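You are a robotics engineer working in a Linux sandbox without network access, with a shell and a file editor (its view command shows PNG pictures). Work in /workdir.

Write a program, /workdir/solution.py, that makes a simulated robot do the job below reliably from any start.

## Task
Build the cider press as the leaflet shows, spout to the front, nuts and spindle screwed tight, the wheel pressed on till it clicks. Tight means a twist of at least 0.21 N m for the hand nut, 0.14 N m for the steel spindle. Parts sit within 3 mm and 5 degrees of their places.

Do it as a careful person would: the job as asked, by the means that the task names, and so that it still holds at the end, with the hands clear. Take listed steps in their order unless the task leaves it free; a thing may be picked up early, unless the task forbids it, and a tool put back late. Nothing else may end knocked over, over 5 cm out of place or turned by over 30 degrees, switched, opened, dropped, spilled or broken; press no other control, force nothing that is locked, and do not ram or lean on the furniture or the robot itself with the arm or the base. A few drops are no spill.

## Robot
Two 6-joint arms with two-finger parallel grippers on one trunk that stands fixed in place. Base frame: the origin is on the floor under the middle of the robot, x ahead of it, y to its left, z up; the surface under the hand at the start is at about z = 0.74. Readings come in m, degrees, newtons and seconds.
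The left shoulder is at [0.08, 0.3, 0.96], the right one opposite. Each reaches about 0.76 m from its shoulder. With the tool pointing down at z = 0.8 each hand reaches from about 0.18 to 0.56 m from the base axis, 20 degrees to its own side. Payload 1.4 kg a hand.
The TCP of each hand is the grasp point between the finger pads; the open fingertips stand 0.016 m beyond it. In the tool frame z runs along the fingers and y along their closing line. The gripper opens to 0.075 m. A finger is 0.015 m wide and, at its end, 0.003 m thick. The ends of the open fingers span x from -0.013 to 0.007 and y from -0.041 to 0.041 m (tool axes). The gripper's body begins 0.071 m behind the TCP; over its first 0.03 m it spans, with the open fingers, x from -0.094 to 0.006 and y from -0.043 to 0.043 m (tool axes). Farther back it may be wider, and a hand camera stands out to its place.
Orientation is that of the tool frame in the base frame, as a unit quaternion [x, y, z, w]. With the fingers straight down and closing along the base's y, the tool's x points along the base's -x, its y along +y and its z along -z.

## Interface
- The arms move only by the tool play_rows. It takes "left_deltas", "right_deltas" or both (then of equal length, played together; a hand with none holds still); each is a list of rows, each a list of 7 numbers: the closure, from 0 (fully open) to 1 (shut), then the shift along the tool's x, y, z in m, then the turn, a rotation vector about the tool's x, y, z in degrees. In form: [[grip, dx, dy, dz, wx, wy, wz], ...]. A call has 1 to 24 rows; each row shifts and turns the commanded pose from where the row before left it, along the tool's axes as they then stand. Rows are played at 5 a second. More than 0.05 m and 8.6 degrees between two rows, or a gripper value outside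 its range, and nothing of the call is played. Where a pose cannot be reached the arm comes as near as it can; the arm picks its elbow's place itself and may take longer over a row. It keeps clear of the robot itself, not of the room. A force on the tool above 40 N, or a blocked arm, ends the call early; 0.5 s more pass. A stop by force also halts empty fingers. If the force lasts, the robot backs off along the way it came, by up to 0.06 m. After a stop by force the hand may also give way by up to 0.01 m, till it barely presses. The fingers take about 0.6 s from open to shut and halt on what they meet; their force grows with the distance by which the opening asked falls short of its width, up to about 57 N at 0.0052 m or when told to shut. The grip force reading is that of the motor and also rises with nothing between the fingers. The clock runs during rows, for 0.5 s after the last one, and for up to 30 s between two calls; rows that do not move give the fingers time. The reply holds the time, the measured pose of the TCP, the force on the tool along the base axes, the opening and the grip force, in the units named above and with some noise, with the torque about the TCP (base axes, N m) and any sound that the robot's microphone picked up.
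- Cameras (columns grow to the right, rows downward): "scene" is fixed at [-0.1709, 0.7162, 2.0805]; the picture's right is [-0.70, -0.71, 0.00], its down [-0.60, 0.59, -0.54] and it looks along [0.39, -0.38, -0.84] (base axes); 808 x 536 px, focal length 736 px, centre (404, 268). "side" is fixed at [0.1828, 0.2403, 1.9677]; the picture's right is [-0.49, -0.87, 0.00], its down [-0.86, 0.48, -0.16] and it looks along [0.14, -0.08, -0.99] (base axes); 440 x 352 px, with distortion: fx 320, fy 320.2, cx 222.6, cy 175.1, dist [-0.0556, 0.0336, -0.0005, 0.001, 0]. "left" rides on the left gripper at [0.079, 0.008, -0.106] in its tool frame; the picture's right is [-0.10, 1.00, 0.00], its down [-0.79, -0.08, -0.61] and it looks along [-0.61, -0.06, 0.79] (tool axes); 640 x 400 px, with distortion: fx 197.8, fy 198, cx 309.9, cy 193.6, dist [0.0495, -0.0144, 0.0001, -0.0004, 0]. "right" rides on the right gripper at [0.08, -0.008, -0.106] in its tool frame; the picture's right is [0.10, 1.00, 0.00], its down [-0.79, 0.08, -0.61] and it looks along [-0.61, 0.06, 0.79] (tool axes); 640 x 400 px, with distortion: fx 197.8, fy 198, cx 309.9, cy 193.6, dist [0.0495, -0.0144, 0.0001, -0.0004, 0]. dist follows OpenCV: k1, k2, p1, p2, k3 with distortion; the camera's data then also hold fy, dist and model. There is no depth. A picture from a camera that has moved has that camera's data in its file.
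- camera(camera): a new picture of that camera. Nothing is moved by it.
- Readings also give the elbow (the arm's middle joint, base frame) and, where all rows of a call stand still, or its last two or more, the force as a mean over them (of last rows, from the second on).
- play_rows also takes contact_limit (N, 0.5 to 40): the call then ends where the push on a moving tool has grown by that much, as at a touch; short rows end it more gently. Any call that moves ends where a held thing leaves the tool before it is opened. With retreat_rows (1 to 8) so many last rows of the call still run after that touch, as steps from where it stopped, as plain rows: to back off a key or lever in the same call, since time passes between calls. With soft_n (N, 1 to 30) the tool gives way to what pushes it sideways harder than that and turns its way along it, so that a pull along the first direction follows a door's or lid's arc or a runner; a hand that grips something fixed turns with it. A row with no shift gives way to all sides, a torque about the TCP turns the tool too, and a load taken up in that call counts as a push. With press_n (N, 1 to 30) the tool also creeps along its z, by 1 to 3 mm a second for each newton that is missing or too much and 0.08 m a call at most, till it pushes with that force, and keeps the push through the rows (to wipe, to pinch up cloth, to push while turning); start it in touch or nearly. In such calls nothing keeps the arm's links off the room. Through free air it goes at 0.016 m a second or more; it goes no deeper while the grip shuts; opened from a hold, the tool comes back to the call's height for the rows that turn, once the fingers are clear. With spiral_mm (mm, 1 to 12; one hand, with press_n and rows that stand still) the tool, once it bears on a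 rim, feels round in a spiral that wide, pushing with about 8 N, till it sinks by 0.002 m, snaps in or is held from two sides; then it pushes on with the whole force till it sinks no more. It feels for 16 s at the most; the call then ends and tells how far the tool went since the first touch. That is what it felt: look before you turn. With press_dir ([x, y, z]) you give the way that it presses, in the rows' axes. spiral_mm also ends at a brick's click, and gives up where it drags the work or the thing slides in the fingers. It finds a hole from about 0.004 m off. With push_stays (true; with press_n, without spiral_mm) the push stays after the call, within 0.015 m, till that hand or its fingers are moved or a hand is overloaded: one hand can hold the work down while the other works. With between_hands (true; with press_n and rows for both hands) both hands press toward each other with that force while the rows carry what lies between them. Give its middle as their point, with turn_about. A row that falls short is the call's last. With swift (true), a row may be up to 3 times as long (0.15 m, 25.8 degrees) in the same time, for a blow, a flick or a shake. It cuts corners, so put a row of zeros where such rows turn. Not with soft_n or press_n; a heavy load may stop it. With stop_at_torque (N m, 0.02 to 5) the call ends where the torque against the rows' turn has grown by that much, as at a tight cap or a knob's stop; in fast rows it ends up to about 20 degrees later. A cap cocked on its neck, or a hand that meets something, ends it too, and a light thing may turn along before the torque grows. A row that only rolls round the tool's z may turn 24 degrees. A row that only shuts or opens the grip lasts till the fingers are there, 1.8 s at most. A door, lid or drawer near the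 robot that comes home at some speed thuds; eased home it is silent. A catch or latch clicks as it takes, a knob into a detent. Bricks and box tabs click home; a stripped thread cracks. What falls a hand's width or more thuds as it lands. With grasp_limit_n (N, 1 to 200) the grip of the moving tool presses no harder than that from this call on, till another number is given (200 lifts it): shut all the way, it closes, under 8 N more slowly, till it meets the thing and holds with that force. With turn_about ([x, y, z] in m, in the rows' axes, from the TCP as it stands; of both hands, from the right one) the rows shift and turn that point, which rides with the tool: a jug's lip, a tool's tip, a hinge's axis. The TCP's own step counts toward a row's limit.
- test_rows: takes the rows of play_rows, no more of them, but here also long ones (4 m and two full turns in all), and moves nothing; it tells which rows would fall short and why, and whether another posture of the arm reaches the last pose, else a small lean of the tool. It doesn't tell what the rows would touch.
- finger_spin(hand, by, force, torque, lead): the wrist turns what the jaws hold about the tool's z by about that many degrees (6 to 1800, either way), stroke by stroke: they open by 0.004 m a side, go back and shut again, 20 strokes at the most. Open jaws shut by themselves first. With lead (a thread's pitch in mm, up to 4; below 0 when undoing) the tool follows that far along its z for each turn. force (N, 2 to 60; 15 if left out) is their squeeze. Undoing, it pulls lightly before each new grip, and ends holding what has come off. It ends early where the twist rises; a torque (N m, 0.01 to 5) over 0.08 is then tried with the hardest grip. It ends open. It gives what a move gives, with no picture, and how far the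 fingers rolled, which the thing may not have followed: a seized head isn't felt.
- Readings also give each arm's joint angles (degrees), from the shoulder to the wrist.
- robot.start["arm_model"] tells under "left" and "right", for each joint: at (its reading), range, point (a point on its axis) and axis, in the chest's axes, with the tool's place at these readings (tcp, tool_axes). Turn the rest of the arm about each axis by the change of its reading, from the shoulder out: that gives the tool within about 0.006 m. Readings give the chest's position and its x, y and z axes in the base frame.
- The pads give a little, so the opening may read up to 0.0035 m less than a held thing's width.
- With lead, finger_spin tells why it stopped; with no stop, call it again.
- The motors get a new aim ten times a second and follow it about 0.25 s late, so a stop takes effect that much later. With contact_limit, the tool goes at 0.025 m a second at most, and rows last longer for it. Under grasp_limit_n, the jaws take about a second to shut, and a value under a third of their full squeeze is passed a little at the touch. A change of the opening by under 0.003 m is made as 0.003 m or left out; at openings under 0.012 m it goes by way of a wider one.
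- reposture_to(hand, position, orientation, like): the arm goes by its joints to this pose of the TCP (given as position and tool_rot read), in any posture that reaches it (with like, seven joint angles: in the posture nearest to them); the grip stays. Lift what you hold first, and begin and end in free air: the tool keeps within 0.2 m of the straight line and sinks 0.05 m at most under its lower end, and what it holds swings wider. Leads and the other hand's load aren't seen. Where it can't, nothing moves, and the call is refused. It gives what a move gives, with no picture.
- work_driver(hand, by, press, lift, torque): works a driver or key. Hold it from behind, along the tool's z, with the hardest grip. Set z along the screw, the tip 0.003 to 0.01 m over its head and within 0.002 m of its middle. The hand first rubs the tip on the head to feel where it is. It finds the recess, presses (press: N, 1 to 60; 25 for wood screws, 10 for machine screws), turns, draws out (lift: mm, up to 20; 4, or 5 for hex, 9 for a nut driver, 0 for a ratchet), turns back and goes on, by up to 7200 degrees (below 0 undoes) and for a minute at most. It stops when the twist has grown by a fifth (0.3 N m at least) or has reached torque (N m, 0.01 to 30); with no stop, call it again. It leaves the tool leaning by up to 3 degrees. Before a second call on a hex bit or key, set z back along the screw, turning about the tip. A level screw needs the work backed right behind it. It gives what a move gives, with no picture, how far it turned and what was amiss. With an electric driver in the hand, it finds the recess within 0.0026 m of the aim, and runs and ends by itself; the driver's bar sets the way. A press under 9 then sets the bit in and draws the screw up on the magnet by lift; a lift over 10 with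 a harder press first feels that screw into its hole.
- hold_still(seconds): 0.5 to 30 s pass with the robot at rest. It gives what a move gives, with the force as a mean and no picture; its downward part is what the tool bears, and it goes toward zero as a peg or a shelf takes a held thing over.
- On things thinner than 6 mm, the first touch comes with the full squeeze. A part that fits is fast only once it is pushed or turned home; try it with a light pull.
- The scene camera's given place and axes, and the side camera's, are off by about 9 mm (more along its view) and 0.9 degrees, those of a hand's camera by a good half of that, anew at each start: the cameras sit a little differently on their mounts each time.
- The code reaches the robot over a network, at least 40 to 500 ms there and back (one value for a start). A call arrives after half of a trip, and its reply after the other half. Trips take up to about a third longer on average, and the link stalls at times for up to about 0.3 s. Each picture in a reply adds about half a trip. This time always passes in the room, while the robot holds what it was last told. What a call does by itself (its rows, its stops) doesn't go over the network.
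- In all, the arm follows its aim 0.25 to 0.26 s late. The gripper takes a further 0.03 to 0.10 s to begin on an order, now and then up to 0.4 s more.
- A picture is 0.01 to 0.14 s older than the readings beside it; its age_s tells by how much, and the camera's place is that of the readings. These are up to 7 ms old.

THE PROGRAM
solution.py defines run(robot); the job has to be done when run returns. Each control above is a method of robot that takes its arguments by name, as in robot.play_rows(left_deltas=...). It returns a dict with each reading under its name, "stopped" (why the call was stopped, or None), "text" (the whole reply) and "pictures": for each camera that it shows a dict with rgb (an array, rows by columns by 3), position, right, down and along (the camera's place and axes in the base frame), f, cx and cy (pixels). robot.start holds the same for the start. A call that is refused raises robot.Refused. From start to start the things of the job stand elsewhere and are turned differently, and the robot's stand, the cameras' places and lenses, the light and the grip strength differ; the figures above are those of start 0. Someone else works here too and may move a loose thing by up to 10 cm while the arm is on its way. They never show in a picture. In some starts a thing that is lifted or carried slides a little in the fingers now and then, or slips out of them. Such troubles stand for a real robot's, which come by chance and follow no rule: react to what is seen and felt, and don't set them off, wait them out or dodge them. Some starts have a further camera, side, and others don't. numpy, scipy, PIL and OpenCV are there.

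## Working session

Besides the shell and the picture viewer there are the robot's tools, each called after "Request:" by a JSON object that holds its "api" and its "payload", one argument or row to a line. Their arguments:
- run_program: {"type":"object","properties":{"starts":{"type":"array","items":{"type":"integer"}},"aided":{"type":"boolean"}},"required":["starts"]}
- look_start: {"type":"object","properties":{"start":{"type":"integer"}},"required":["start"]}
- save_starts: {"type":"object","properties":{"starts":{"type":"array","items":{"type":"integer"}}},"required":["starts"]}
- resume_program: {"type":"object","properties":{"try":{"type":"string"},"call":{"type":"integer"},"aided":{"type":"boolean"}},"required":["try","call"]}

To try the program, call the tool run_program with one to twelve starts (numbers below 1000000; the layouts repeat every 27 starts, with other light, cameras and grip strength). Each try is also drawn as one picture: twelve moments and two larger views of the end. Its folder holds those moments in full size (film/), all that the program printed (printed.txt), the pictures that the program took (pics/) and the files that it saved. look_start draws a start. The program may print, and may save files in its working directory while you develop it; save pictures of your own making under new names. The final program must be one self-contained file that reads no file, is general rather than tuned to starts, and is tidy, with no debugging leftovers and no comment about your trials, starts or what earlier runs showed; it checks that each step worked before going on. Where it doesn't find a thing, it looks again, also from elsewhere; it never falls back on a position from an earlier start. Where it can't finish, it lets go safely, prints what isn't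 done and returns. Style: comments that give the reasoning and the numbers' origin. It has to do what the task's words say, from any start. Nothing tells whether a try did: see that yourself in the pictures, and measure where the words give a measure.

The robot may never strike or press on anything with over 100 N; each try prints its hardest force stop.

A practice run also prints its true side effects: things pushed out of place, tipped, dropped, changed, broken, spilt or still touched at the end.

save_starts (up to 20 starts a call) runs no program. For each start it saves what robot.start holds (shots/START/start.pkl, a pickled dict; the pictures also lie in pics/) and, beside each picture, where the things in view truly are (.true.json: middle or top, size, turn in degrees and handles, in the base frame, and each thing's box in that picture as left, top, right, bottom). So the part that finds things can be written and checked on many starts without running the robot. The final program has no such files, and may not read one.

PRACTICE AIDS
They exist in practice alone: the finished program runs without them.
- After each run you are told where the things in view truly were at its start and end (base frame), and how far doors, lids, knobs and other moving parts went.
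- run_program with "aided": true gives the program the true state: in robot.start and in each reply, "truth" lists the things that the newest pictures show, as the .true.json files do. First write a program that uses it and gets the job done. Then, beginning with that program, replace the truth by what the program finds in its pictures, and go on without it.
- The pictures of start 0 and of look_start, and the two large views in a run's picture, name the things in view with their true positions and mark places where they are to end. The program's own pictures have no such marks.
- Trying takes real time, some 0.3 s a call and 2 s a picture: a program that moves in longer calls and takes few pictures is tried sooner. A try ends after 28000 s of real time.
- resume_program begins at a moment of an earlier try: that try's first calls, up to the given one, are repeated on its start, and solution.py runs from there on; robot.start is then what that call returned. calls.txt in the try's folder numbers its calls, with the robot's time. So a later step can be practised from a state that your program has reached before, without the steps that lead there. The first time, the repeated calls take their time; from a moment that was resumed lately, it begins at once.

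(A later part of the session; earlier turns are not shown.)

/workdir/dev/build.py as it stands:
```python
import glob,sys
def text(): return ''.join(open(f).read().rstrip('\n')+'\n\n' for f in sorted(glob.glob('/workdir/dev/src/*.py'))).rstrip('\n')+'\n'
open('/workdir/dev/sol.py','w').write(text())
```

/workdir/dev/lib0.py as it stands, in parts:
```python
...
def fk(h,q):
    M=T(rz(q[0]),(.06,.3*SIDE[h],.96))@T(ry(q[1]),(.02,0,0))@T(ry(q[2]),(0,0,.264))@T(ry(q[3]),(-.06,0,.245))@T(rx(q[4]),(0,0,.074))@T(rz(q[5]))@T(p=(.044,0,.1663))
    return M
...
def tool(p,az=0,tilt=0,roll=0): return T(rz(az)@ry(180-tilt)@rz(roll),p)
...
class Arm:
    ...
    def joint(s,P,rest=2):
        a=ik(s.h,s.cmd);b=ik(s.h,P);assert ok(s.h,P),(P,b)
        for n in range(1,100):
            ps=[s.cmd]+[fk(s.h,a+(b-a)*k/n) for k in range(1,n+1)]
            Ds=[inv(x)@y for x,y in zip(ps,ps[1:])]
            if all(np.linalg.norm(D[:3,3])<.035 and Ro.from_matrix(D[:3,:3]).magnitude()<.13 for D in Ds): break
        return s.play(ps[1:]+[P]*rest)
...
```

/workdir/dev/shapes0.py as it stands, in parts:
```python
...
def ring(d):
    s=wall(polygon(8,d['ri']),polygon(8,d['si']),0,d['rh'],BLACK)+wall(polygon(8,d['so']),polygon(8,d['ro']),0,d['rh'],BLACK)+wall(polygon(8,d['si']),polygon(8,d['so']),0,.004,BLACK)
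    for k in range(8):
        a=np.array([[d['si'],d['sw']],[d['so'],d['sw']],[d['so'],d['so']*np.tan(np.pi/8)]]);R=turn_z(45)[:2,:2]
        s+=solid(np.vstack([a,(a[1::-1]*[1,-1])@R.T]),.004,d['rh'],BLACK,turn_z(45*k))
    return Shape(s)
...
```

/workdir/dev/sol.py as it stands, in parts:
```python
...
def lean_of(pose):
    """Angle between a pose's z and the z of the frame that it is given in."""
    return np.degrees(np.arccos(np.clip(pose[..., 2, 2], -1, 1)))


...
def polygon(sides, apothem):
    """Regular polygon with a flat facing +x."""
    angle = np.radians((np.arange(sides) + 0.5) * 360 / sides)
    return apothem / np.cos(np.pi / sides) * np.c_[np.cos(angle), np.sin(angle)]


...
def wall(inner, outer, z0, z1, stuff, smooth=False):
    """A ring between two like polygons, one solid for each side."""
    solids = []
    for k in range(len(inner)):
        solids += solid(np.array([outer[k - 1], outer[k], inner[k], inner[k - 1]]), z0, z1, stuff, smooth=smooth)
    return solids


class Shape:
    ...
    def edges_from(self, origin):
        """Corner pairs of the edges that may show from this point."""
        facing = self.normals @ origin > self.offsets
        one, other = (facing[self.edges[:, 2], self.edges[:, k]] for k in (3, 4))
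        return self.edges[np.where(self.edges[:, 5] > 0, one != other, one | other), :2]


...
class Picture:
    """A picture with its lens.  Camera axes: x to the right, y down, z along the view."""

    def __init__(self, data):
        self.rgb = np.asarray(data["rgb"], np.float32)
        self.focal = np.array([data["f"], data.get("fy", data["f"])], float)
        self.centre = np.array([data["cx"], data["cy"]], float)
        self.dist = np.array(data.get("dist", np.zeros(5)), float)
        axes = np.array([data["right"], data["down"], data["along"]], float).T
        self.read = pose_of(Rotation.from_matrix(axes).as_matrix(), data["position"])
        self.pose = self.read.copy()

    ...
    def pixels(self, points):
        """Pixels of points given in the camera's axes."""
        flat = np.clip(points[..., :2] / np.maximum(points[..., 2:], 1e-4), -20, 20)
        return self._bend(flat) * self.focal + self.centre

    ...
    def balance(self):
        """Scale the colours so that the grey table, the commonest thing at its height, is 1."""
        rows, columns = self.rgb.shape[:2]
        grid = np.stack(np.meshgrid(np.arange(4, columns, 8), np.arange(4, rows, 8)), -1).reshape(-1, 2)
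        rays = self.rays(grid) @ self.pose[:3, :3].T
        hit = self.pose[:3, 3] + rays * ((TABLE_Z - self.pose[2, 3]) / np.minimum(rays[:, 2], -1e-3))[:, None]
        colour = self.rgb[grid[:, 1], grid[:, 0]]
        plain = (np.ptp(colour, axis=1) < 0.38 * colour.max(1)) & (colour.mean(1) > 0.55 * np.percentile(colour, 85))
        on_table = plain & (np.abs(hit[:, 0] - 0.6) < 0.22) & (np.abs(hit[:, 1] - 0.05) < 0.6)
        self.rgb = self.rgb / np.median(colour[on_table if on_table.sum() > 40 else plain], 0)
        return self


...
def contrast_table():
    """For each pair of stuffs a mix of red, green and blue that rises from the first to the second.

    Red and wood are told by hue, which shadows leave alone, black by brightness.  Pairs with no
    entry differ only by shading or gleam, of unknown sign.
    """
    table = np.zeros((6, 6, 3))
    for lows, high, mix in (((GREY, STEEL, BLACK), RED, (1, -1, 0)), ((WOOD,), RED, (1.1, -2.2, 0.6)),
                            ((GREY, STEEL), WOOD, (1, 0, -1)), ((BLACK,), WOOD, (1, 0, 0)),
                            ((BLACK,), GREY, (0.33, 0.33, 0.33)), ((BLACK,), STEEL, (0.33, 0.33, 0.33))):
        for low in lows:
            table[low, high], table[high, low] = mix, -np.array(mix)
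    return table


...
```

View /workdir/tmp/a.png

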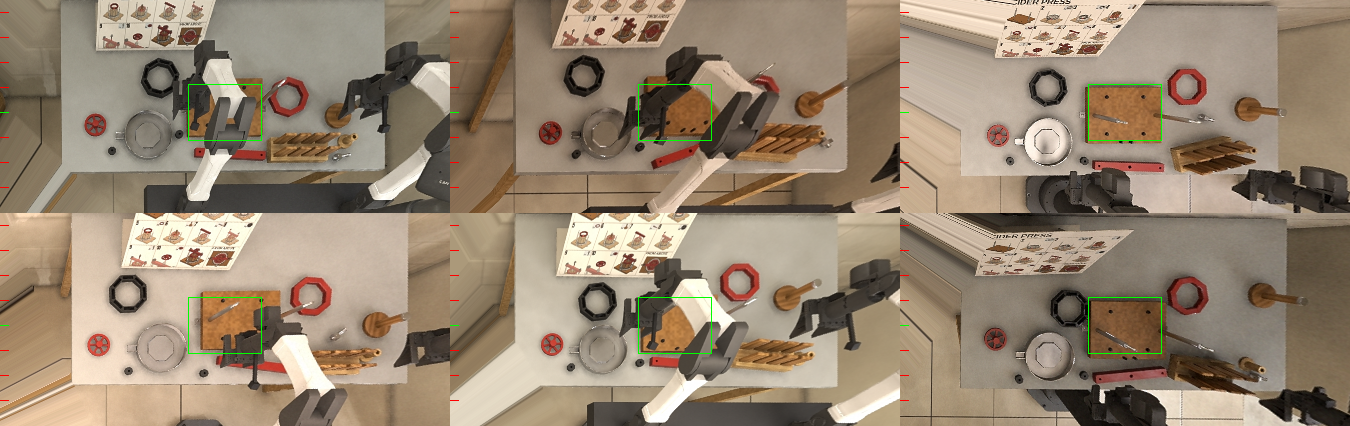

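```bash
cd /workdir/dev/src; cat > 10_geometry.py <<'E'
import functools
import heapq
import itertools

import cv2
import numpy as np
from scipy.spatial import ConvexHull
from scipy.spatial.transform import Rotation

# --------------------------------------------------------------------------------------
# Poses.  Lengths are in m, angles in degrees, a pose is a 4 x 4 matrix or a stack of them.
# A step is a small change of pose: three shifts, then a rotation vector.
# --------------------------------------------------------------------------------------

MM = 0.001
TABLE_Z = 0.74
UP = np.array([0.0, 0.0, 1.0])


def shift(x=0.0, y=0.0, z=0.0):
    x, y, z = np.broadcast_arrays(x, y, z)
    pose = np.zeros(x.shape + (4, 4)) + np.eye(4)
    pose[..., 0, 3], pose[..., 1, 3], pose[..., 2, 3] = x, y, z
    return pose


def _turn(angle, i, j):
    angle = np.radians(angle)
    pose = np.zeros(np.shape(angle) + (4, 4)) + np.eye(4)
    pose[..., i, i] = pose[..., j, j] = np.cos(angle)
    pose[..., j, i] = np.sin(angle)
    pose[..., i, j] = -np.sin(angle)
    return pose


def turn_x(angle):
    return _turn(angle, 1, 2)


def turn_y(angle):
    return _turn(angle, 2, 0)


def turn_z(angle):
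    return _turn(angle, 0, 1)


def pose_of(rotation, place):
    pose = shift(*np.moveaxis(np.asarray(place, float), -1, 0))
    pose[..., :3, :3] = rotation.as_matrix()
    return pose


def moved(pose, by):
    """The pose shifted along the axes of the frame that it is given in."""
    return shift(*np.moveaxis(np.asarray(by, float), -1, 0)) @ pose


def inverse(pose):
    back = np.zeros_like(pose) + np.eye(4)
    back[..., :3, :3] = np.swapaxes(pose[..., :3, :3], -1, -2)
    back[..., :3, 3] = -(back[..., :3, :3] @ pose[..., :3, 3:])[..., 0]
    return back


def apply(pose, points):
    points = np.asarray(points, float)
    if pose.ndim == 2:
        return points @ pose[:3, :3].T + pose[:3, 3]
    return points @ np.swapaxes(pose[..., :3, :3], -1, -2) + pose[..., None, :3, 3]


def from_step(step):
    step = np.asarray(step, float)
    return pose_of(Rotation.from_rotvec(np.radians(step[..., 3:])), step[..., :3])


def to_step(pose):
    turn = np.degrees(Rotation.from_matrix(pose[..., :3, :3]).as_rotvec())
    return np.concatenate([pose[..., :3, 3], turn], -1)


def carry_step(pose):
    """Matrix that takes a small step in a pose's own axes to the frame that the pose is given in."""
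    axes = pose[:3, :3]
    return np.block([[axes, np.radians(np.cross(pose[:3, 3], axes.T).T)], [np.zeros((3, 3)), axes]])


def yaw_of(pose):
    return np.degrees(np.arctan2(pose[..., 1, 0] - pose[..., 0, 1], pose[..., 0, 0] + pose[..., 1, 1]))


def lean_of(pose):
    """Angle between a pose's z and the z of the frame that it is given in."""
    return np.degrees(np.arccos(np.clip(pose[..., 2, 2], -1, 1)))


def wrap(angle, period=360.0):
    return (angle + period / 2) % period - period / 2


def unit(vector):
    return vector / np.maximum(np.linalg.norm(vector, axis=-1, keepdims=True), 1e-12)


def size(vector):
    return np.linalg.norm(vector, axis=-1)


# --------------------------------------------------------------------------------------
# Shapes: unions of convex solids, each spanned between two like polygons, given in mm.
# --------------------------------------------------------------------------------------

GREY, WOOD, RED, BLACK, STEEL, HIDDEN = range(6)


def polygon(sides, apothem):
    """Regular polygon with a flat facing +x."""
    angle = np.radians((np.arange(sides) + 0.5) * 360 / sides)
    return apothem / np.cos(np.pi / sides) * np.c_[np.cos(angle), np.sin(angle)]


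def circle(radius, sides=20):
    return polygon(sides, radius * (1 + 2 * np.cos(np.pi / sides)) / 3)


def oblong(x0, x1, y0, y1):
    return np.array([[x1, y0], [x1, y1], [x0, y1], [x0, y0]])


def solid(outline, z0, z1, stuff, at=np.eye(4), top=None, smooth=False):
    top = outline if top is None else top
    rings = [apply(at, np.c_[ring, np.full(len(ring), z)]) for ring, z in ((outline, z0), (top, z1))]
    return [(np.vstack(rings) * MM, stuff, smooth)]


def rod(radius, z0, z1, stuff, at=np.eye(4), top=None, sides=20):
    return solid(circle(radius, sides), z0, z1, stuff, at, None if top is None else circle(top, sides), True)


def wall(inner, outer, z0, z1, stuff, smooth=False):
    """A ring between two like polygons, one solid for each side."""
    solids = []
    for k in range(len(inner)):
        solids += solid(np.array([outer[k - 1], outer[k], inner[k], inner[k - 1]]), z0, z1, stuff, smooth=smooth)
    return solids


class Shape:
    """Solids with their planes (to cast rays at and to keep clear of) and their edges (to find in pictures)."""

    def __init__(self, solids):
        self.solids = solids
        most = max(len(corners) // 2 for corners, _, _ in solids) + 2
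        self.normals = np.zeros((len(solids), most, 3))
        self.offsets = np.ones((len(solids), most))
        self.stuff = np.array([stuff for _, stuff, _ in solids])
        self.corners = np.vstack([corners for corners, _, _ in solids])
        self.middles = np.array([corners.mean(0) for corners, _, _ in solids])
        self.radii = np.array([size(corners - corners.mean(0)).max() for corners, _, _ in solids])
        self.middle = (self.corners.min(0) + self.corners.max(0)) / 2
        self.half = self.corners.max(0) - self.middle
        self.radius = size(self.corners - self.middle).max()
        edges, first = [], 0
        for index, (corners, _, smooth) in enumerate(solids):
            n = len(corners) // 2
            low, high, k = corners[:n], corners[n:], np.arange(n)
            after = (k + 1) % n
            caps = [np.cross(ring - ring[0], ring[after] - ring[0]).sum(0) for ring in (low, high)]
            normals = unit(np.vstack(caps + [np.cross(high[after] - low, high - low[after])]))
            centres = np.vstack([low.mean(0), high.mean(0), (low + low[after] + high + high[after]) / 4])
            normals *= np.sign(((centres - corners.mean(0)) * normals).sum(1))[:, None]
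            self.normals[index, :n + 2] = normals
            self.offsets[index, :n + 2] = (normals * centres).sum(1)
            # Columns: two corners, the solid, two faces, and whether it shows only in outline.
            for a, b, other, soft in ((k, after, 0, False), (n + k, n + after, 1, False),
                                      (after, n + after, after + 2, smooth and n > 4)):
                edges.append(np.column_stack(np.broadcast_arrays(first + a, first + b, index, k + 2, other, soft)))
            first += 2 * n
        self.edges = np.vstack(edges).astype(int)

    def cast(self, origin, rays):
        """For unit rays from one origin: those that hit, with distance, stuff and normal, nearest last."""

        def passes(middles, radii, chosen):
            along = chosen @ (middles - origin).T
            return (((middles - origin) ** 2).sum(-1) - along ** 2 < radii ** 2) & (along > -radii)

        near = np.flatnonzero(passes(self.middle, self.radius, rays))
        ray, index = np.nonzero(passes(self.middles, self.radii, rays[near]))
        ray = near[ray]
        slope = np.einsum("nfi,ni->nf", self.normals[index], rays[ray])
        slope[np.abs(slope) < 1e-9] = 1e-9
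        reach = (self.offsets - self.normals @ origin)[index] / slope
        enter = np.where(slope < 0, reach, -np.inf)
        face, enter = enter.argmax(1), enter.max(1)
        hits = np.flatnonzero((enter > 0) & (enter < np.where(slope > 0, reach, np.inf).min(1)))
        hits = hits[np.argsort(-enter[hits])]
        return ray[hits], enter[hits], self.stuff[index[hits]], self.normals[index[hits], face[hits]]

    def distances(self, points, within):
        """Distance of each point from the shape; infinite where it is surely over `within`."""
        found = np.full(len(points), np.inf)
        near = np.flatnonzero((np.abs(points - self.middle) - self.half).max(1) < within)
        apart = (points[near] ** 2).sum(1)[:, None] - 2 * points[near] @ self.middles.T + (self.middles ** 2).sum(1)
        point, index = np.nonzero(apart < (self.radii + within[near, None]) ** 2)
        beyond = np.einsum("nfi,ni->nf", self.normals[index], points[near[point]]) - self.offsets[index]
        caps, sides = beyond[:, :2].max(1), beyond[:, 2:].max(1)
        np.minimum.at(found, near[point], np.where(np.minimum(caps, sides) > 0, np.hypot(caps, sides),
                                                   np.maximum(caps, sides)))
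        return found

    def edges_from(self, origin):
        """Corner pairs of the edges that may show from this point."""
        facing = self.normals @ origin > self.offsets
        one, other = (facing[self.edges[:, 2], self.edges[:, k]] for k in (3, 4))
        return self.edges[np.where(self.edges[:, 5] > 0, one != other, one | other), :2]

    @functools.cached_property
    def cloud(self):
        """Evenly spread points of the shape, which stand for it while it is carried."""
        rng = np.random.default_rng(0)
        points = np.vstack([self.corners] + [rng.dirichlet(np.full(len(corners), 0.08), 30 + int(1e5 * r * r)) @ corners
                                             for (corners, _, _), r in zip(self.solids, self.radii)])
        apart, chosen = size(points - self.middle) + 1, []
        while len(chosen) < 130 and apart.max() > 8 * MM:
            chosen.append(apart.argmax())
            apart = np.minimum(apart, size(points - points[chosen[-1]]))
        return points[chosen]
E
cat > 20_robot.py <<'E'
# --------------------------------------------------------------------------------------
# The robot's build.  Link lengths and joint ranges are those of robot.start["arm_model"],
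# with the joints' signs chosen alike for both arms.
# --------------------------------------------------------------------------------------

SIDE = {"left": 1, "right": -1}
LOW = np.array([-148.0, -88, 2, -88, -88, -118])
HIGH = np.array([148.0, 118, 175, 88, 88, 118])
UPPER_ARM, FOREARM = 0.264, np.hypot(0.06, 0.245)
STRAIGHT = np.degrees(np.arctan2(0.06, 0.245))
WRIST_TO_TOOL = shift(0.044, 0, 0.1663)
LINKS = ((np.eye(4), turn_z, 2), (shift(0.02), turn_y, 1), (shift(z=UPPER_ARM), turn_y, 1),
         (shift(-0.06, 0, 0.245), turn_y, 1), (shift(z=0.074), turn_x, 0), (np.eye(4), turn_z, 2))
WIDEST = 0.075


def shoulder(hand):
    return shift(0.06, 0.3 * SIDE[hand], 0.96)


def frames(hand, joints):
    """Poses of the six links and, last, of the tool."""
    found = [shoulder(hand)]
    for k, (link, turn, _) in enumerate(LINKS):
        found.append(found[-1] @ link @ turn(joints[..., k]))
    return found[1:] + [found[-1] @ WRIST_TO_TOOL]


def joints_for(hand, tool):
    """Joint angles with the elbow up; a pose out of reach gives an elbow beyond straight."""
    wrist = (inverse(shoulder(hand)) @ tool @ inverse(WRIST_TO_TOOL))[..., :3, 3]
    swing = np.degrees(np.arctan2(wrist[..., 1], wrist[..., 0]))
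    axes = turn_z(-swing) @ tool
    pitch = np.arctan2(axes[..., 0, 2], axes[..., 2, 2]) % (2 * np.pi)
    out = np.hypot(wrist[..., 0], wrist[..., 1]) - 0.02 - 0.074 * np.sin(pitch)
    up = wrist[..., 2] - 0.074 * np.cos(pitch)
    bend = np.arccos(np.clip((out ** 2 + up ** 2 - UPPER_ARM ** 2 - FOREARM ** 2) / (2 * UPPER_ARM * FOREARM), -1, 1))
    lift = np.degrees(np.arctan2(out, up) - np.arctan2(FOREARM * np.sin(bend), UPPER_ARM + FOREARM * np.cos(bend)))
    elbow = np.degrees(bend) + STRAIGHT
    return np.stack([swing, lift, elbow, np.degrees(pitch) - lift - elbow,
                     np.degrees(np.arcsin(np.clip(-axes[..., 1, 2], -1, 1))),
                     np.degrees(np.arctan2(axes[..., 1, 0], axes[..., 1, 1]))], -1)


def joint_axes(links):
    return (np.stack([pose[..., :3, axis] for pose, (_, _, axis) in zip(links, LINKS)], -2),
            np.stack([pose[..., :3, 3] for pose in links[:6]], -2))


def joint_torques(links, point, force, torque=(0, 0, 0)):
    """What a force at a point of the hand, and a torque on the hand, come to at each joint."""
    axes, places = joint_axes(links)
    return (axes * (np.cross(point[..., None, :] - places, force) + torque)).sum(-1)


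def own_weight(links):
    """Rough torques of the arm's own weight; they only scale the bending that is calibrated."""
    total = 0
    for k, mass, middle in ((1, 1.24, (0, 0, 0.132)), (2, 0.85, (-0.054, 0, 0.12)), (3, 0.46, (-0.05, 0, 0.058)),
                            (4, 0.35, (0, 0, 0.004)), (5, 0.7, (0.005, 0, 0.08))):
        total = total + joint_torques(links, (links[k] @ (*middle, 1))[..., :3], -9.81 * mass * UP) * (np.arange(6) <= k)
    return total


def strain(joints):
    """Cost of a posture: small in the middle of the joints' ranges, infinite where there is no room to correct."""
    room = np.minimum(joints - LOW, HIGH - joints)
    bend = joints[..., 2] - STRAIGHT
    cost = ((7 / np.maximum(room, 1)) ** 2).sum(-1) + (28 / np.maximum(bend, 1)) ** 2
    return np.where((room.min(-1) > 4) & (bend > 13), cost, np.inf)


# Sections of a finger in mm, from its outline in the hand cameras' pictures: z, the two ends in x, thickness.
FINGER = np.array([(15.5, -1.4, 2.9, 1.6), (12, -4.4, 7, 2.7), (-5.3, -17.8, 5, 7.1), (-33, -37.8, 5.4, 16.7),
                   (-47, -58, 6, 23), (-57, -92, 6, 26), (-70, -92, 6, 26)])

# Balls round the rest of the arm in mm: link (6 is the tool), middle, radius.
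BALLS = np.array([(6, x, y, -84, 20) for x in (-10, -44, -78) for y in (-32, 0, 32)]
                 + [(6, -44, 0, z, 34) for z in (-115, -145, -175)]
                 + [(6, x, 0, -118, 9) for x in (0, 16, 32, 48, 64)] + [(6, 88, 0, -116, 21)]
                 + [(3, x, 0, z, 33) for x, z in ((-45, 74), (-50, 37), (0, 0))]
                 + [(2, -58, 0, z, 35) for z in (45, 85, 125, 165, 205)] + [(2, -15, 0, 0, 52)]
                 + [(1, 0, 0, z, 42) for z in (80, 130, 180, 220)])


def balls_at(links):
    poses = np.stack(np.broadcast_arrays(*links), -3)[..., BALLS[:, 0], :3, :]
    return (poses[..., :3] @ (BALLS[:, 1:4, None] * MM))[..., 0] + poses[..., 3]


@functools.cache
def finger_points(width_mm):
    """Points on both fingers, each with the radius that covers the gaps between them."""
    points = []
    for z in (15.5, 12, 7, 1, -6, -14, -23, -33, -44, -56, -68):
        far, near, thick = (np.interp(-z, -FINGER[:, 0], FINGER[:, k]) for k in (1, 2, 3))
        for x in np.linspace(far, near, 2 + int((near - far) / (10 - 0.15 * z))):
            points += [(x, side * (width_mm / 2 + y), z, 0.05 * (16 - z)) for side in (1, -1) for y in (0, thick)]
    return np.array(points) * MM


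@functools.cache
def hand_shape(width_mm):
    """The hand as its camera sees it.  The open fingers' ends have true edges; the rest only hides things."""
    solids = solid(oblong(-95, 8, -62, 62), -101, -52, HIDDEN)
    for side in (1, -1):
        at = shift(0, side * (width_mm / 2 - 0.6)) @ np.diag([1, side, 1, 1])
        for k, pair in enumerate(zip(FINGER[1:], FINGER)):
            plain = k < 3 and width_mm > 73
            grow = 0 if plain else 1.2
            low, high = (oblong(far - grow, near + grow, -grow / 2, thick + grow) for _, far, near, thick in pair)
            solids += solid(low, pair[0][0], pair[1][0] + grow * (k == 0), BLACK if plain else HIDDEN, at, high)
    return Shape(solids)
E
cat > 30_parts.py <<'E'
# --------------------------------------------------------------------------------------
# The parts.  Sizes are in mm, fitted to the parts' edges in close pictures.  A part's frame
# lies in the middle of its underside, with z up as it sits in the press.
# --------------------------------------------------------------------------------------


class Grip:
    """Two opposite faces to hold a part by: their middle, the closing line (its y), width and free gap."""

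    def __init__(self, middle, axes, width, gap=7, cost=0.0):
        self.pose = shift(*np.array(middle) * MM) @ axes
        self.width, self.opening, self.cost = width * MM, (width + 2 * gap) * MM, cost


class Kind:
    """What is known of a kind of part.

    `turns` is how many times in a full turn it looks alike, `rests` are the poses in which it can lie
    on a table (the one that it comes in first), and `mass` is in kg.
    """

    def __init__(self, name, solids, turns, grips=(), rests=(np.eye(4),), mass=0.0):
        self.name, self.shape, self.turns, self.grips, self.mass = name, Shape(solids), turns, grips, mass
        self.alike = turn_z(np.arange(turns) * 360 / turns)
        self.rests = [moved(rest, -UP * apply(rest, self.shape.corners)[:, 2].min()) for rest in rests]


ROUND = 24
ROD_Y, PLATE_TOP, SHOULDER_Z, ROD_TOP = 122.4, 19.8, 163.8, 203.0
ACROSS_X, ACROSS_Y, ACROSS_Z = turn_z(90), np.eye(4), turn_x(90)


def base_solids():
    solids = solid(oblong(-111.5, 111.5, -147.5, 147.5), 0, PLATE_TOP, WOOD)
    for side in (1, -1):
        solids += rod(7.9, PLATE_TOP, SHOULDER_Z, STEEL, shift(0, side * ROD_Y))
        solids += rod(3.7, SHOULDER_Z, ROD_TOP, STEEL, shift(0, side * ROD_Y), sides=12)
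        solids += rod(5, PLATE_TOP, 33.2, BLACK, shift(-104.3, side * 19.5), sides=12)
        for x in (73, -73):
            solids += rod(6.6, PLATE_TOP, 26.2, BLACK, shift(x, side * 73), sides=12)
    return solids


def pan_solids():
    solids = wall(circle(92.5, 48), circle(94.7, 48), 0, 22.6, STEEL, True) + rod(92.7, 0, 2.8, STEEL, sides=24)
    solids += solid(polygon(8, 49.7), 2.8, 7.4, STEEL) + solid(oblong(-127.4, -94, -12.1, 12.1), 9.9, 11.5, STEEL)
    for y in (-12.1, 10.1):
        solids += solid(oblong(-127.4, -94, y, y + 2), 11.5, 14, STEEL)
    return solids


def ring_solids():
    inner, slot_in, slot_out, outer = (polygon(8, apothem) for apothem in (50.4, 54.2, 65.9, 70.5))
    solids = wall(inner, slot_in, 0, 19.8, BLACK) + wall(slot_out, outer, 0, 19.8, BLACK)
    solids += wall(slot_in, slot_out, 0, 4, BLACK)
    end = np.array([[54.2, 20.3], [65.9, 20.3], slot_out[0]])
    between = np.vstack([end, (end[1::-1] * [1, -1]) @ turn_z(45)[:2, :2].T])
    for k in range(8):
        solids += solid(between, 4, 19.8, BLACK, turn_z(45 * k))
    return solids


def beam_solids():
    solids = solid(oblong(-138.4, 138.4, -16.2, 16.2), 0, 20.4, RED)
    for x, radius in ((-ROD_Y, 4.0), (0, 5.5), (ROD_Y, 4.0)):
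        solids += rod(radius, -0.05, 20.45, BLACK, shift(x), sides=12)
    return solids


def wheel_solids():
    solids = wall(circle(35, 24), circle(44.1, 24), 0, 8.5, RED, True) + rod(12.8, 0, 22.4, RED)
    for k in range(6):
        solids += solid(oblong(10, 36, -3.9, 3.9), 1, 6.8, RED, turn_z(60 * k))
    return solids


BASE = Kind("base", base_solids(), 1)
RACK = Kind("rack", solid(oblong(-112.2, 112.2, -46.2, 46.2), 0, 28.6, WOOD), 2)
CUP = Kind("cup", rod(28.3, 0, 6.6, WOOD) + rod(14.3, 6.6, 48.4, WOOD) + rod(7.7, 48, 48.5, HIDDEN), ROUND)
PAN = Kind("pan", pan_solids(), 1, mass=0.15,
           grips=[Grip(apply(turn_z(a), (93.6, 0, 16)), turn_z(a + 90), 2.2, 8) for a in range(-150, 151, 15)])
RING = Kind("ring", ring_solids(), 8, [Grip((60.4, 0, 13), ACROSS_X, 20.2, 6)], mass=0.08)
STAVE = Kind("stave", solid(oblong(-20, 20, -5, 5), 0, 97, WOOD), 2, mass=0.03,
             grips=[Grip((0, 0, 86), ACROSS_Y, 10), Grip((0, 0, 88), ACROSS_X, 40, 3.5, cost=1.0)])
HOOP = Kind("hoop", wall(polygon(8, 50.3), polygon(8, 71.6), 0, 15.3, RED), 8, [Grip((61, 0, 12), ACROSS_X, 21.3)],
            mass=0.08)
RAM = Kind("ram", rod(48.9, 0, 13.4, WOOD, sides=32) + rod(14, 13.4, 111, WOOD) + rod(14.4, 111, 114, STEEL), ROUND,
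           [Grip((0, 0, 102), ACROSS_Y, 28, 8)], mass=0.1)
BEAM = Kind("beam", beam_solids(), 2, mass=0.2,
            grips=[Grip((x, 0, 12.5), ACROSS_Y, 32.4, cost=abs(x) / 50) for x in (0, -30, 30, -60, 60)]
            + [Grip((x, 0, 11), ACROSS_Z, 22, 5, cost=abs(x) / 50) for x in (-18, 18, -45, 45)])
NUT = Kind("nut", solid(polygon(8, 14.8), 0, 17, BLACK), 8, [Grip((0, 0, 12.5), ACROSS_X, 29.6, 6)], mass=0.02)
SPINDLE = Kind("spindle", rod(5.7, 0, 46.2, STEEL, sides=12) + solid(polygon(6, 13), 46.2, 63.5, STEEL)
               + rod(3.9, 63.5, 78.4, STEEL, sides=12), 6, [Grip((0, 0, 55), ACROSS_X, 26, 8)],
               [turn_y(-81) @ turn_z(turn) for turn in (0, 30)], mass=0.06)
WHEEL = Kind("wheel", wheel_solids(), 6, mass=0.04,
             grips=[Grip((0, 0, 18), turn_z(a), 25.6) for a in (0, 15, 30, 45)])
E
cat > 40_vision.py <<'E'
# --------------------------------------------------------------------------------------
# Pictures, and finding the edges of shapes in them.  A scene is a list of (shape, pose).
# --------------------------------------------------------------------------------------


class Picture:
    """A picture with its lens.  Camera axes: x to the right, y down, z along the view."""

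    def __init__(self, data):
        self.rgb = np.asarray(data["rgb"], np.float32)
        self.focal = np.array([data["f"], data.get("fy", data["f"])], float)
        # The given centre counts from a pixel's corner, this program from its middle.
        self.centre = np.array([data["cx"], data["cy"]], float) - 0.5
        self.dist = np.array(data.get("dist", np.zeros(5)), float)
        self.pose = pose_of(Rotation.from_matrix(np.array([data["right"], data["down"], data["along"]]).T),
                            data["position"])

    def _bend(self, flat):
        k1, k2, p1, p2, k3 = self.dist
        x, y = flat[..., 0], flat[..., 1]
        # The polynomial holds only within the picture, whose corners lie at r2 = 3.7.
        r2 = np.minimum(x * x + y * y, 3.8)
        gain = 1 + r2 * (k1 + r2 * (k2 + r2 * k3))
        return np.stack([x * gain + 2 * p1 * x * y + p2 * (r2 + 2 * x * x),
                         y * gain + 2 * p2 * x * y + p1 * (r2 + 2 * y * y)], -1)

    def pixels(self, points):
        """Pixels of points given in the camera's axes."""
        flat = np.clip(points[..., :2] / np.maximum(points[..., 2:], 1e-4), -20, 20)
        return self._bend(flat) * self.focal + self.centre

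    def rays(self, pixels):
        bent = (np.asarray(pixels, float) - self.centre) / self.focal
        flat = bent.copy()
        for _ in range(5):
            flat += bent - self._bend(flat)
        return unit(np.concatenate([flat, np.ones_like(flat[..., :1])], -1))

    def inside(self, pixels, border=3):
        rows, columns = self.rgb.shape[:2]
        return ((pixels > border) & (pixels < np.array([columns, rows]) - 1 - border)).all(-1)

    def sample(self, pixels, layers=None):
        layers = self.rgb if layers is None else layers
        grid = pixels.reshape(len(pixels), -1, 2).astype(np.float32)
        found = cv2.remap(layers, grid, None, cv2.INTER_LINEAR, borderMode=cv2.BORDER_REPLICATE)
        return found.reshape(pixels.shape[:-1] + layers.shape[2:])

    def grid(self, step):
        rows, columns = self.rgb.shape[:2]
        return np.stack(np.meshgrid(np.arange(step // 2, columns, step), np.arange(step // 2, rows, step)), -1)

    def balance(self, scene):
        """Scale the colours so that the grey table, the commonest thing at its height, is 1."""
        grid = self.grid(10).reshape(-1, 2)
        rays = self.rays(grid)
        depth, _, _, which = first_hits(self.pose, rays, scene)
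        hit = apply(self.pose, rays * depth[:, None])
        colour = self.rgb[grid[:, 1], grid[:, 0]]
        plain = (np.ptp(colour, axis=1) < 0.38 * colour.max(1)) & (colour.mean(1) > 0.55 * np.percentile(colour, 85))
        table = plain & (which < 0) & (np.abs(hit[:, 0] - 0.6) < 0.22) & (np.abs(hit[:, 1] - 0.05) < 0.6)
        self.rgb = self.rgb / np.median(colour[table if table.sum() > 25 else plain if plain.any() else ~plain], 0)


def first_hits(camera, rays, scene):
    """What rays from the camera meet in a scene on the table: distance, stuff, normal, which shape."""
    rays = rays @ camera[:3, :3].T
    depth = np.minimum((TABLE_Z - camera[2, 3]) / np.minimum(rays[:, 2], -1e-3), 5.0)
    stuff, which, normal = np.full(len(rays), GREY), np.full(len(rays), -1), np.tile(UP, (len(rays), 1))
    for index, (shape, pose) in enumerate(scene):
        ray, distance, met, face = shape.cast(apply(inverse(pose), camera[:3, 3]), rays @ pose[:3, :3])
        nearer = distance < depth[ray]
        ray = ray[nearer]
        depth[ray], stuff[ray], which[ray] = distance[nearer], met[nearer], index
        normal[ray] = face[nearer] @ pose[:3, :3].T
    return depth, stuff, normal, which


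def contrast_table():
    """For each pair of stuffs a mix of red, green and blue that rises from the first to the second.

    Red and wood are told by hue, which shadows leave alone, black by brightness.  Pairs with no
    entry differ only by shading or gleam, of unknown sign.
    """
    table = np.zeros((6, 6, 3))
    for lows, high, mix in (((GREY, STEEL, BLACK), RED, (1, -1, 0)), ((WOOD,), RED, (1.1, -2.2, 0.6)),
                            ((GREY, STEEL), WOOD, (1, 0, -1)), ((BLACK,), WOOD, (1, 0, 0)),
                            ((BLACK,), GREY, (0.33, 0.33, 0.33)), ((BLACK,), STEEL, (0.33, 0.33, 0.33))):
        for low in lows:
            table[low, high], table[high, low] = mix, -np.array(mix)
    return table


CONTRAST = contrast_table()
QUARTER_TURN = np.array([[0, 1], [-1, 0]])


class Edges:
    """Points on the edges that chosen shapes of a scene show, and where the picture has them."""

    def __init__(self, picture, camera, scene, chosen):
        self.picture = picture
        parts = []
        for index in chosen:
            shape, pose = scene[index]
            view = inverse(camera) @ pose
            ends = shape.corners[shape.edges_from(inverse(view)[:3, 3])]
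            length = size(np.diff(picture.pixels(apply(view, ends)), axis=1)[:, 0])
            # Short edges of round things take turns, so that the spacing holds along a whole curve.
            spacing = np.clip(length.sum() / 500, 2.5, 5)
            count = np.diff(np.r_[0, np.round(np.cumsum(np.minimum(length, 500) / spacing))]).astype(int)
            edge = np.repeat(np.arange(len(ends)), count)
            part = (np.arange(len(edge)) - np.repeat(np.cumsum(count) - count, count) + 0.5) / count[edge]
            along = ends[edge, 1] - ends[edge, 0]
            points = ends[edge, 0] + part[:, None] * along
            parts.append((np.full(len(edge), index), points, apply(view, points), unit(along) @ view[:3, :3].T))
        owner, points, seen, along = (np.concatenate(column) for column in zip(*parts))
        pixels = picture.pixels(seen)
        across = unit(picture.pixels(seen + 1e-4 * along) - pixels) @ QUARTER_TURN
        keep = np.flatnonzero(picture.inside(pixels) & (seen[:, 2] > 0.02))
        sides = pixels[keep] + np.array([-0.8, 0.8])[:, None, None] * across[keep]
        depth, stuff, normal, which = (found.reshape((2, len(keep)) + found.shape[1:]) for found in
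                                       first_hits(camera, picture.rays(sides.reshape(-1, 2)), scene))
        distance = size(seen[keep])
        slack = 0.002 + 0.022 * distance
        outline = (stuff[0] != stuff[1]) | (which[0] != which[1]) | (np.abs(depth[0] - depth[1]) > 2 * slack)
        shows = (((which == owner[keep]) & (np.abs(depth - distance) < slack)).any(0)
                 & (depth > distance - slack).all(0) & (stuff != HIDDEN).all(0)
                 & (outline | ((normal[0] * normal[1]).sum(1) < 0.85)))
        keep = keep[shows]
        self.owner, self.points, self.across = owner[keep], points[keep], across[keep]
        self.stuff, self.outline = stuff[:, shows], outline[shows]
        self.mix = CONTRAST[self.stuff[0], self.stuff[1]]
        self.sure = self.mix.any(1)
        self.mix[~self.sure] = 0.33
        self.found, self.strength = np.zeros(len(keep)), np.zeros(len(keep))

    def seen(self, views):
        """The points in the camera's axes, given each shape's pose in those axes."""
        return np.einsum("nij,nj->ni", views[self.owner, :3, :3], self.points) + views[self.owner, :3, 3]

    def search(self, views, reach):
        """Look across each edge, up to `reach` pixels (one number for each point) from where it should be."""
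        pixels = self.picture.pixels(self.seen(views))
        most = np.ceil(reach.max()) + 2
        steps = np.arange(-most, most + 0.1, 0.5)
        lines = (pixels[:, None, None] + steps[:, None, None] * self.across[:, None, None]
                 + np.array([-0.7, 0.7])[:, None] * (self.across @ QUARTER_TURN)[:, None, None])
        colour = self.picture.sample(lines)
        colour = (colour[:, :, 0] + colour[:, :, 1]) / 2
        level = np.einsum("nsc,nc->ns", colour, self.mix)
        by_hue = (self.mix.min(1) * self.mix.max(1) < 0)[:, None]
        # The edge is chosen by ratios, which shading leaves alone, and placed by plain levels,
        # whose blur is even on both sides.
        ratio = np.where(by_hue, 0.6 * level / (colour @ np.full(3, 0.33) + 0.15),
                         np.sign(level) * np.log(np.abs(level) + 0.15))
        rise, sharp = ratio[:, 4:] - ratio[:, :-4], level[:, 3:-1] - level[:, 1:-3]
        steps, row = steps[2:-2], np.arange(len(pixels))
        score, far = np.where(self.sure[:, None], rise, np.abs(rise)), np.abs(steps / reach[:, None])
        peak = (score >= np.roll(score, 1, 1)) & (score >= np.roll(score, -1, 1)) & (far <= 1)
        best = (score * peak * np.exp(-far ** 2)).argmax(1).clip(2, len(steps) - 3)
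        self.strength = np.maximum(score[row, best], 0) * peak[row, best] * self.picture.inside(pixels, 2)
        window = best[:, None] + np.arange(-2, 3)
        mass = np.maximum(sharp[row[:, None], window] * np.sign(rise[row, best])[:, None], 1e-6) ** 3
        # Blur and gamma make the darker or more coloured stuff look 0.3 pixels smaller than it is.
        self.found = ((pixels * self.across).sum(1) + (mass * steps[window]).sum(1) / mass.sum(1)
                      + 0.3 * self.sure * np.sign(self.stuff[0] - self.stuff[1]))

    def misses(self, views):
        """How many pixels each found edge lies from where these views put it."""
        return self.found - (self.picture.pixels(self.seen(views)) * self.across).sum(1)

    def slopes(self, views):
        """Pixels across each edge for a step of its shape in the shape's own axes."""
        seen = self.seen(views)
        pixels = self.picture.pixels(seen)
        grade = np.stack([((self.picture.pixels(seen + 1e-5 * views[self.owner, :3, k]) - pixels) * self.across).sum(1)
                          for k in range(3)], 1) / 1e-5
        return np.c_[grade, np.radians(np.cross(self.points, grade))]
E
cd ..; python build.py; python -c "
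import time;t=time.time()
from sol import *
import lib0
print(time.time()-t)
q=np.random.uniform([-60,0,30,-60,-60,-100],[60,80,140,60,60,100],(5,6))
T=frames('left',q)[-1];print(abs(T[0]-lib0.fk('left',q[0])).max(),abs(joints_for('left',T)-q).max(1))
print(len(finger_points(30)),[ (k.name,len(k.shape.cloud)) for k in (PAN,RING,BEAM,NUT,STAVE,RAM)],time.time()-t)
"
```

```text
0.3065617084503174
0.0 [0. 0. 0. 0. 0.]
180 [('pan', 130), ('ring', 130), ('beam', 130), ('nut', 25), ('stave', 55), ('ram', 130)] 0.3417978286743164
```

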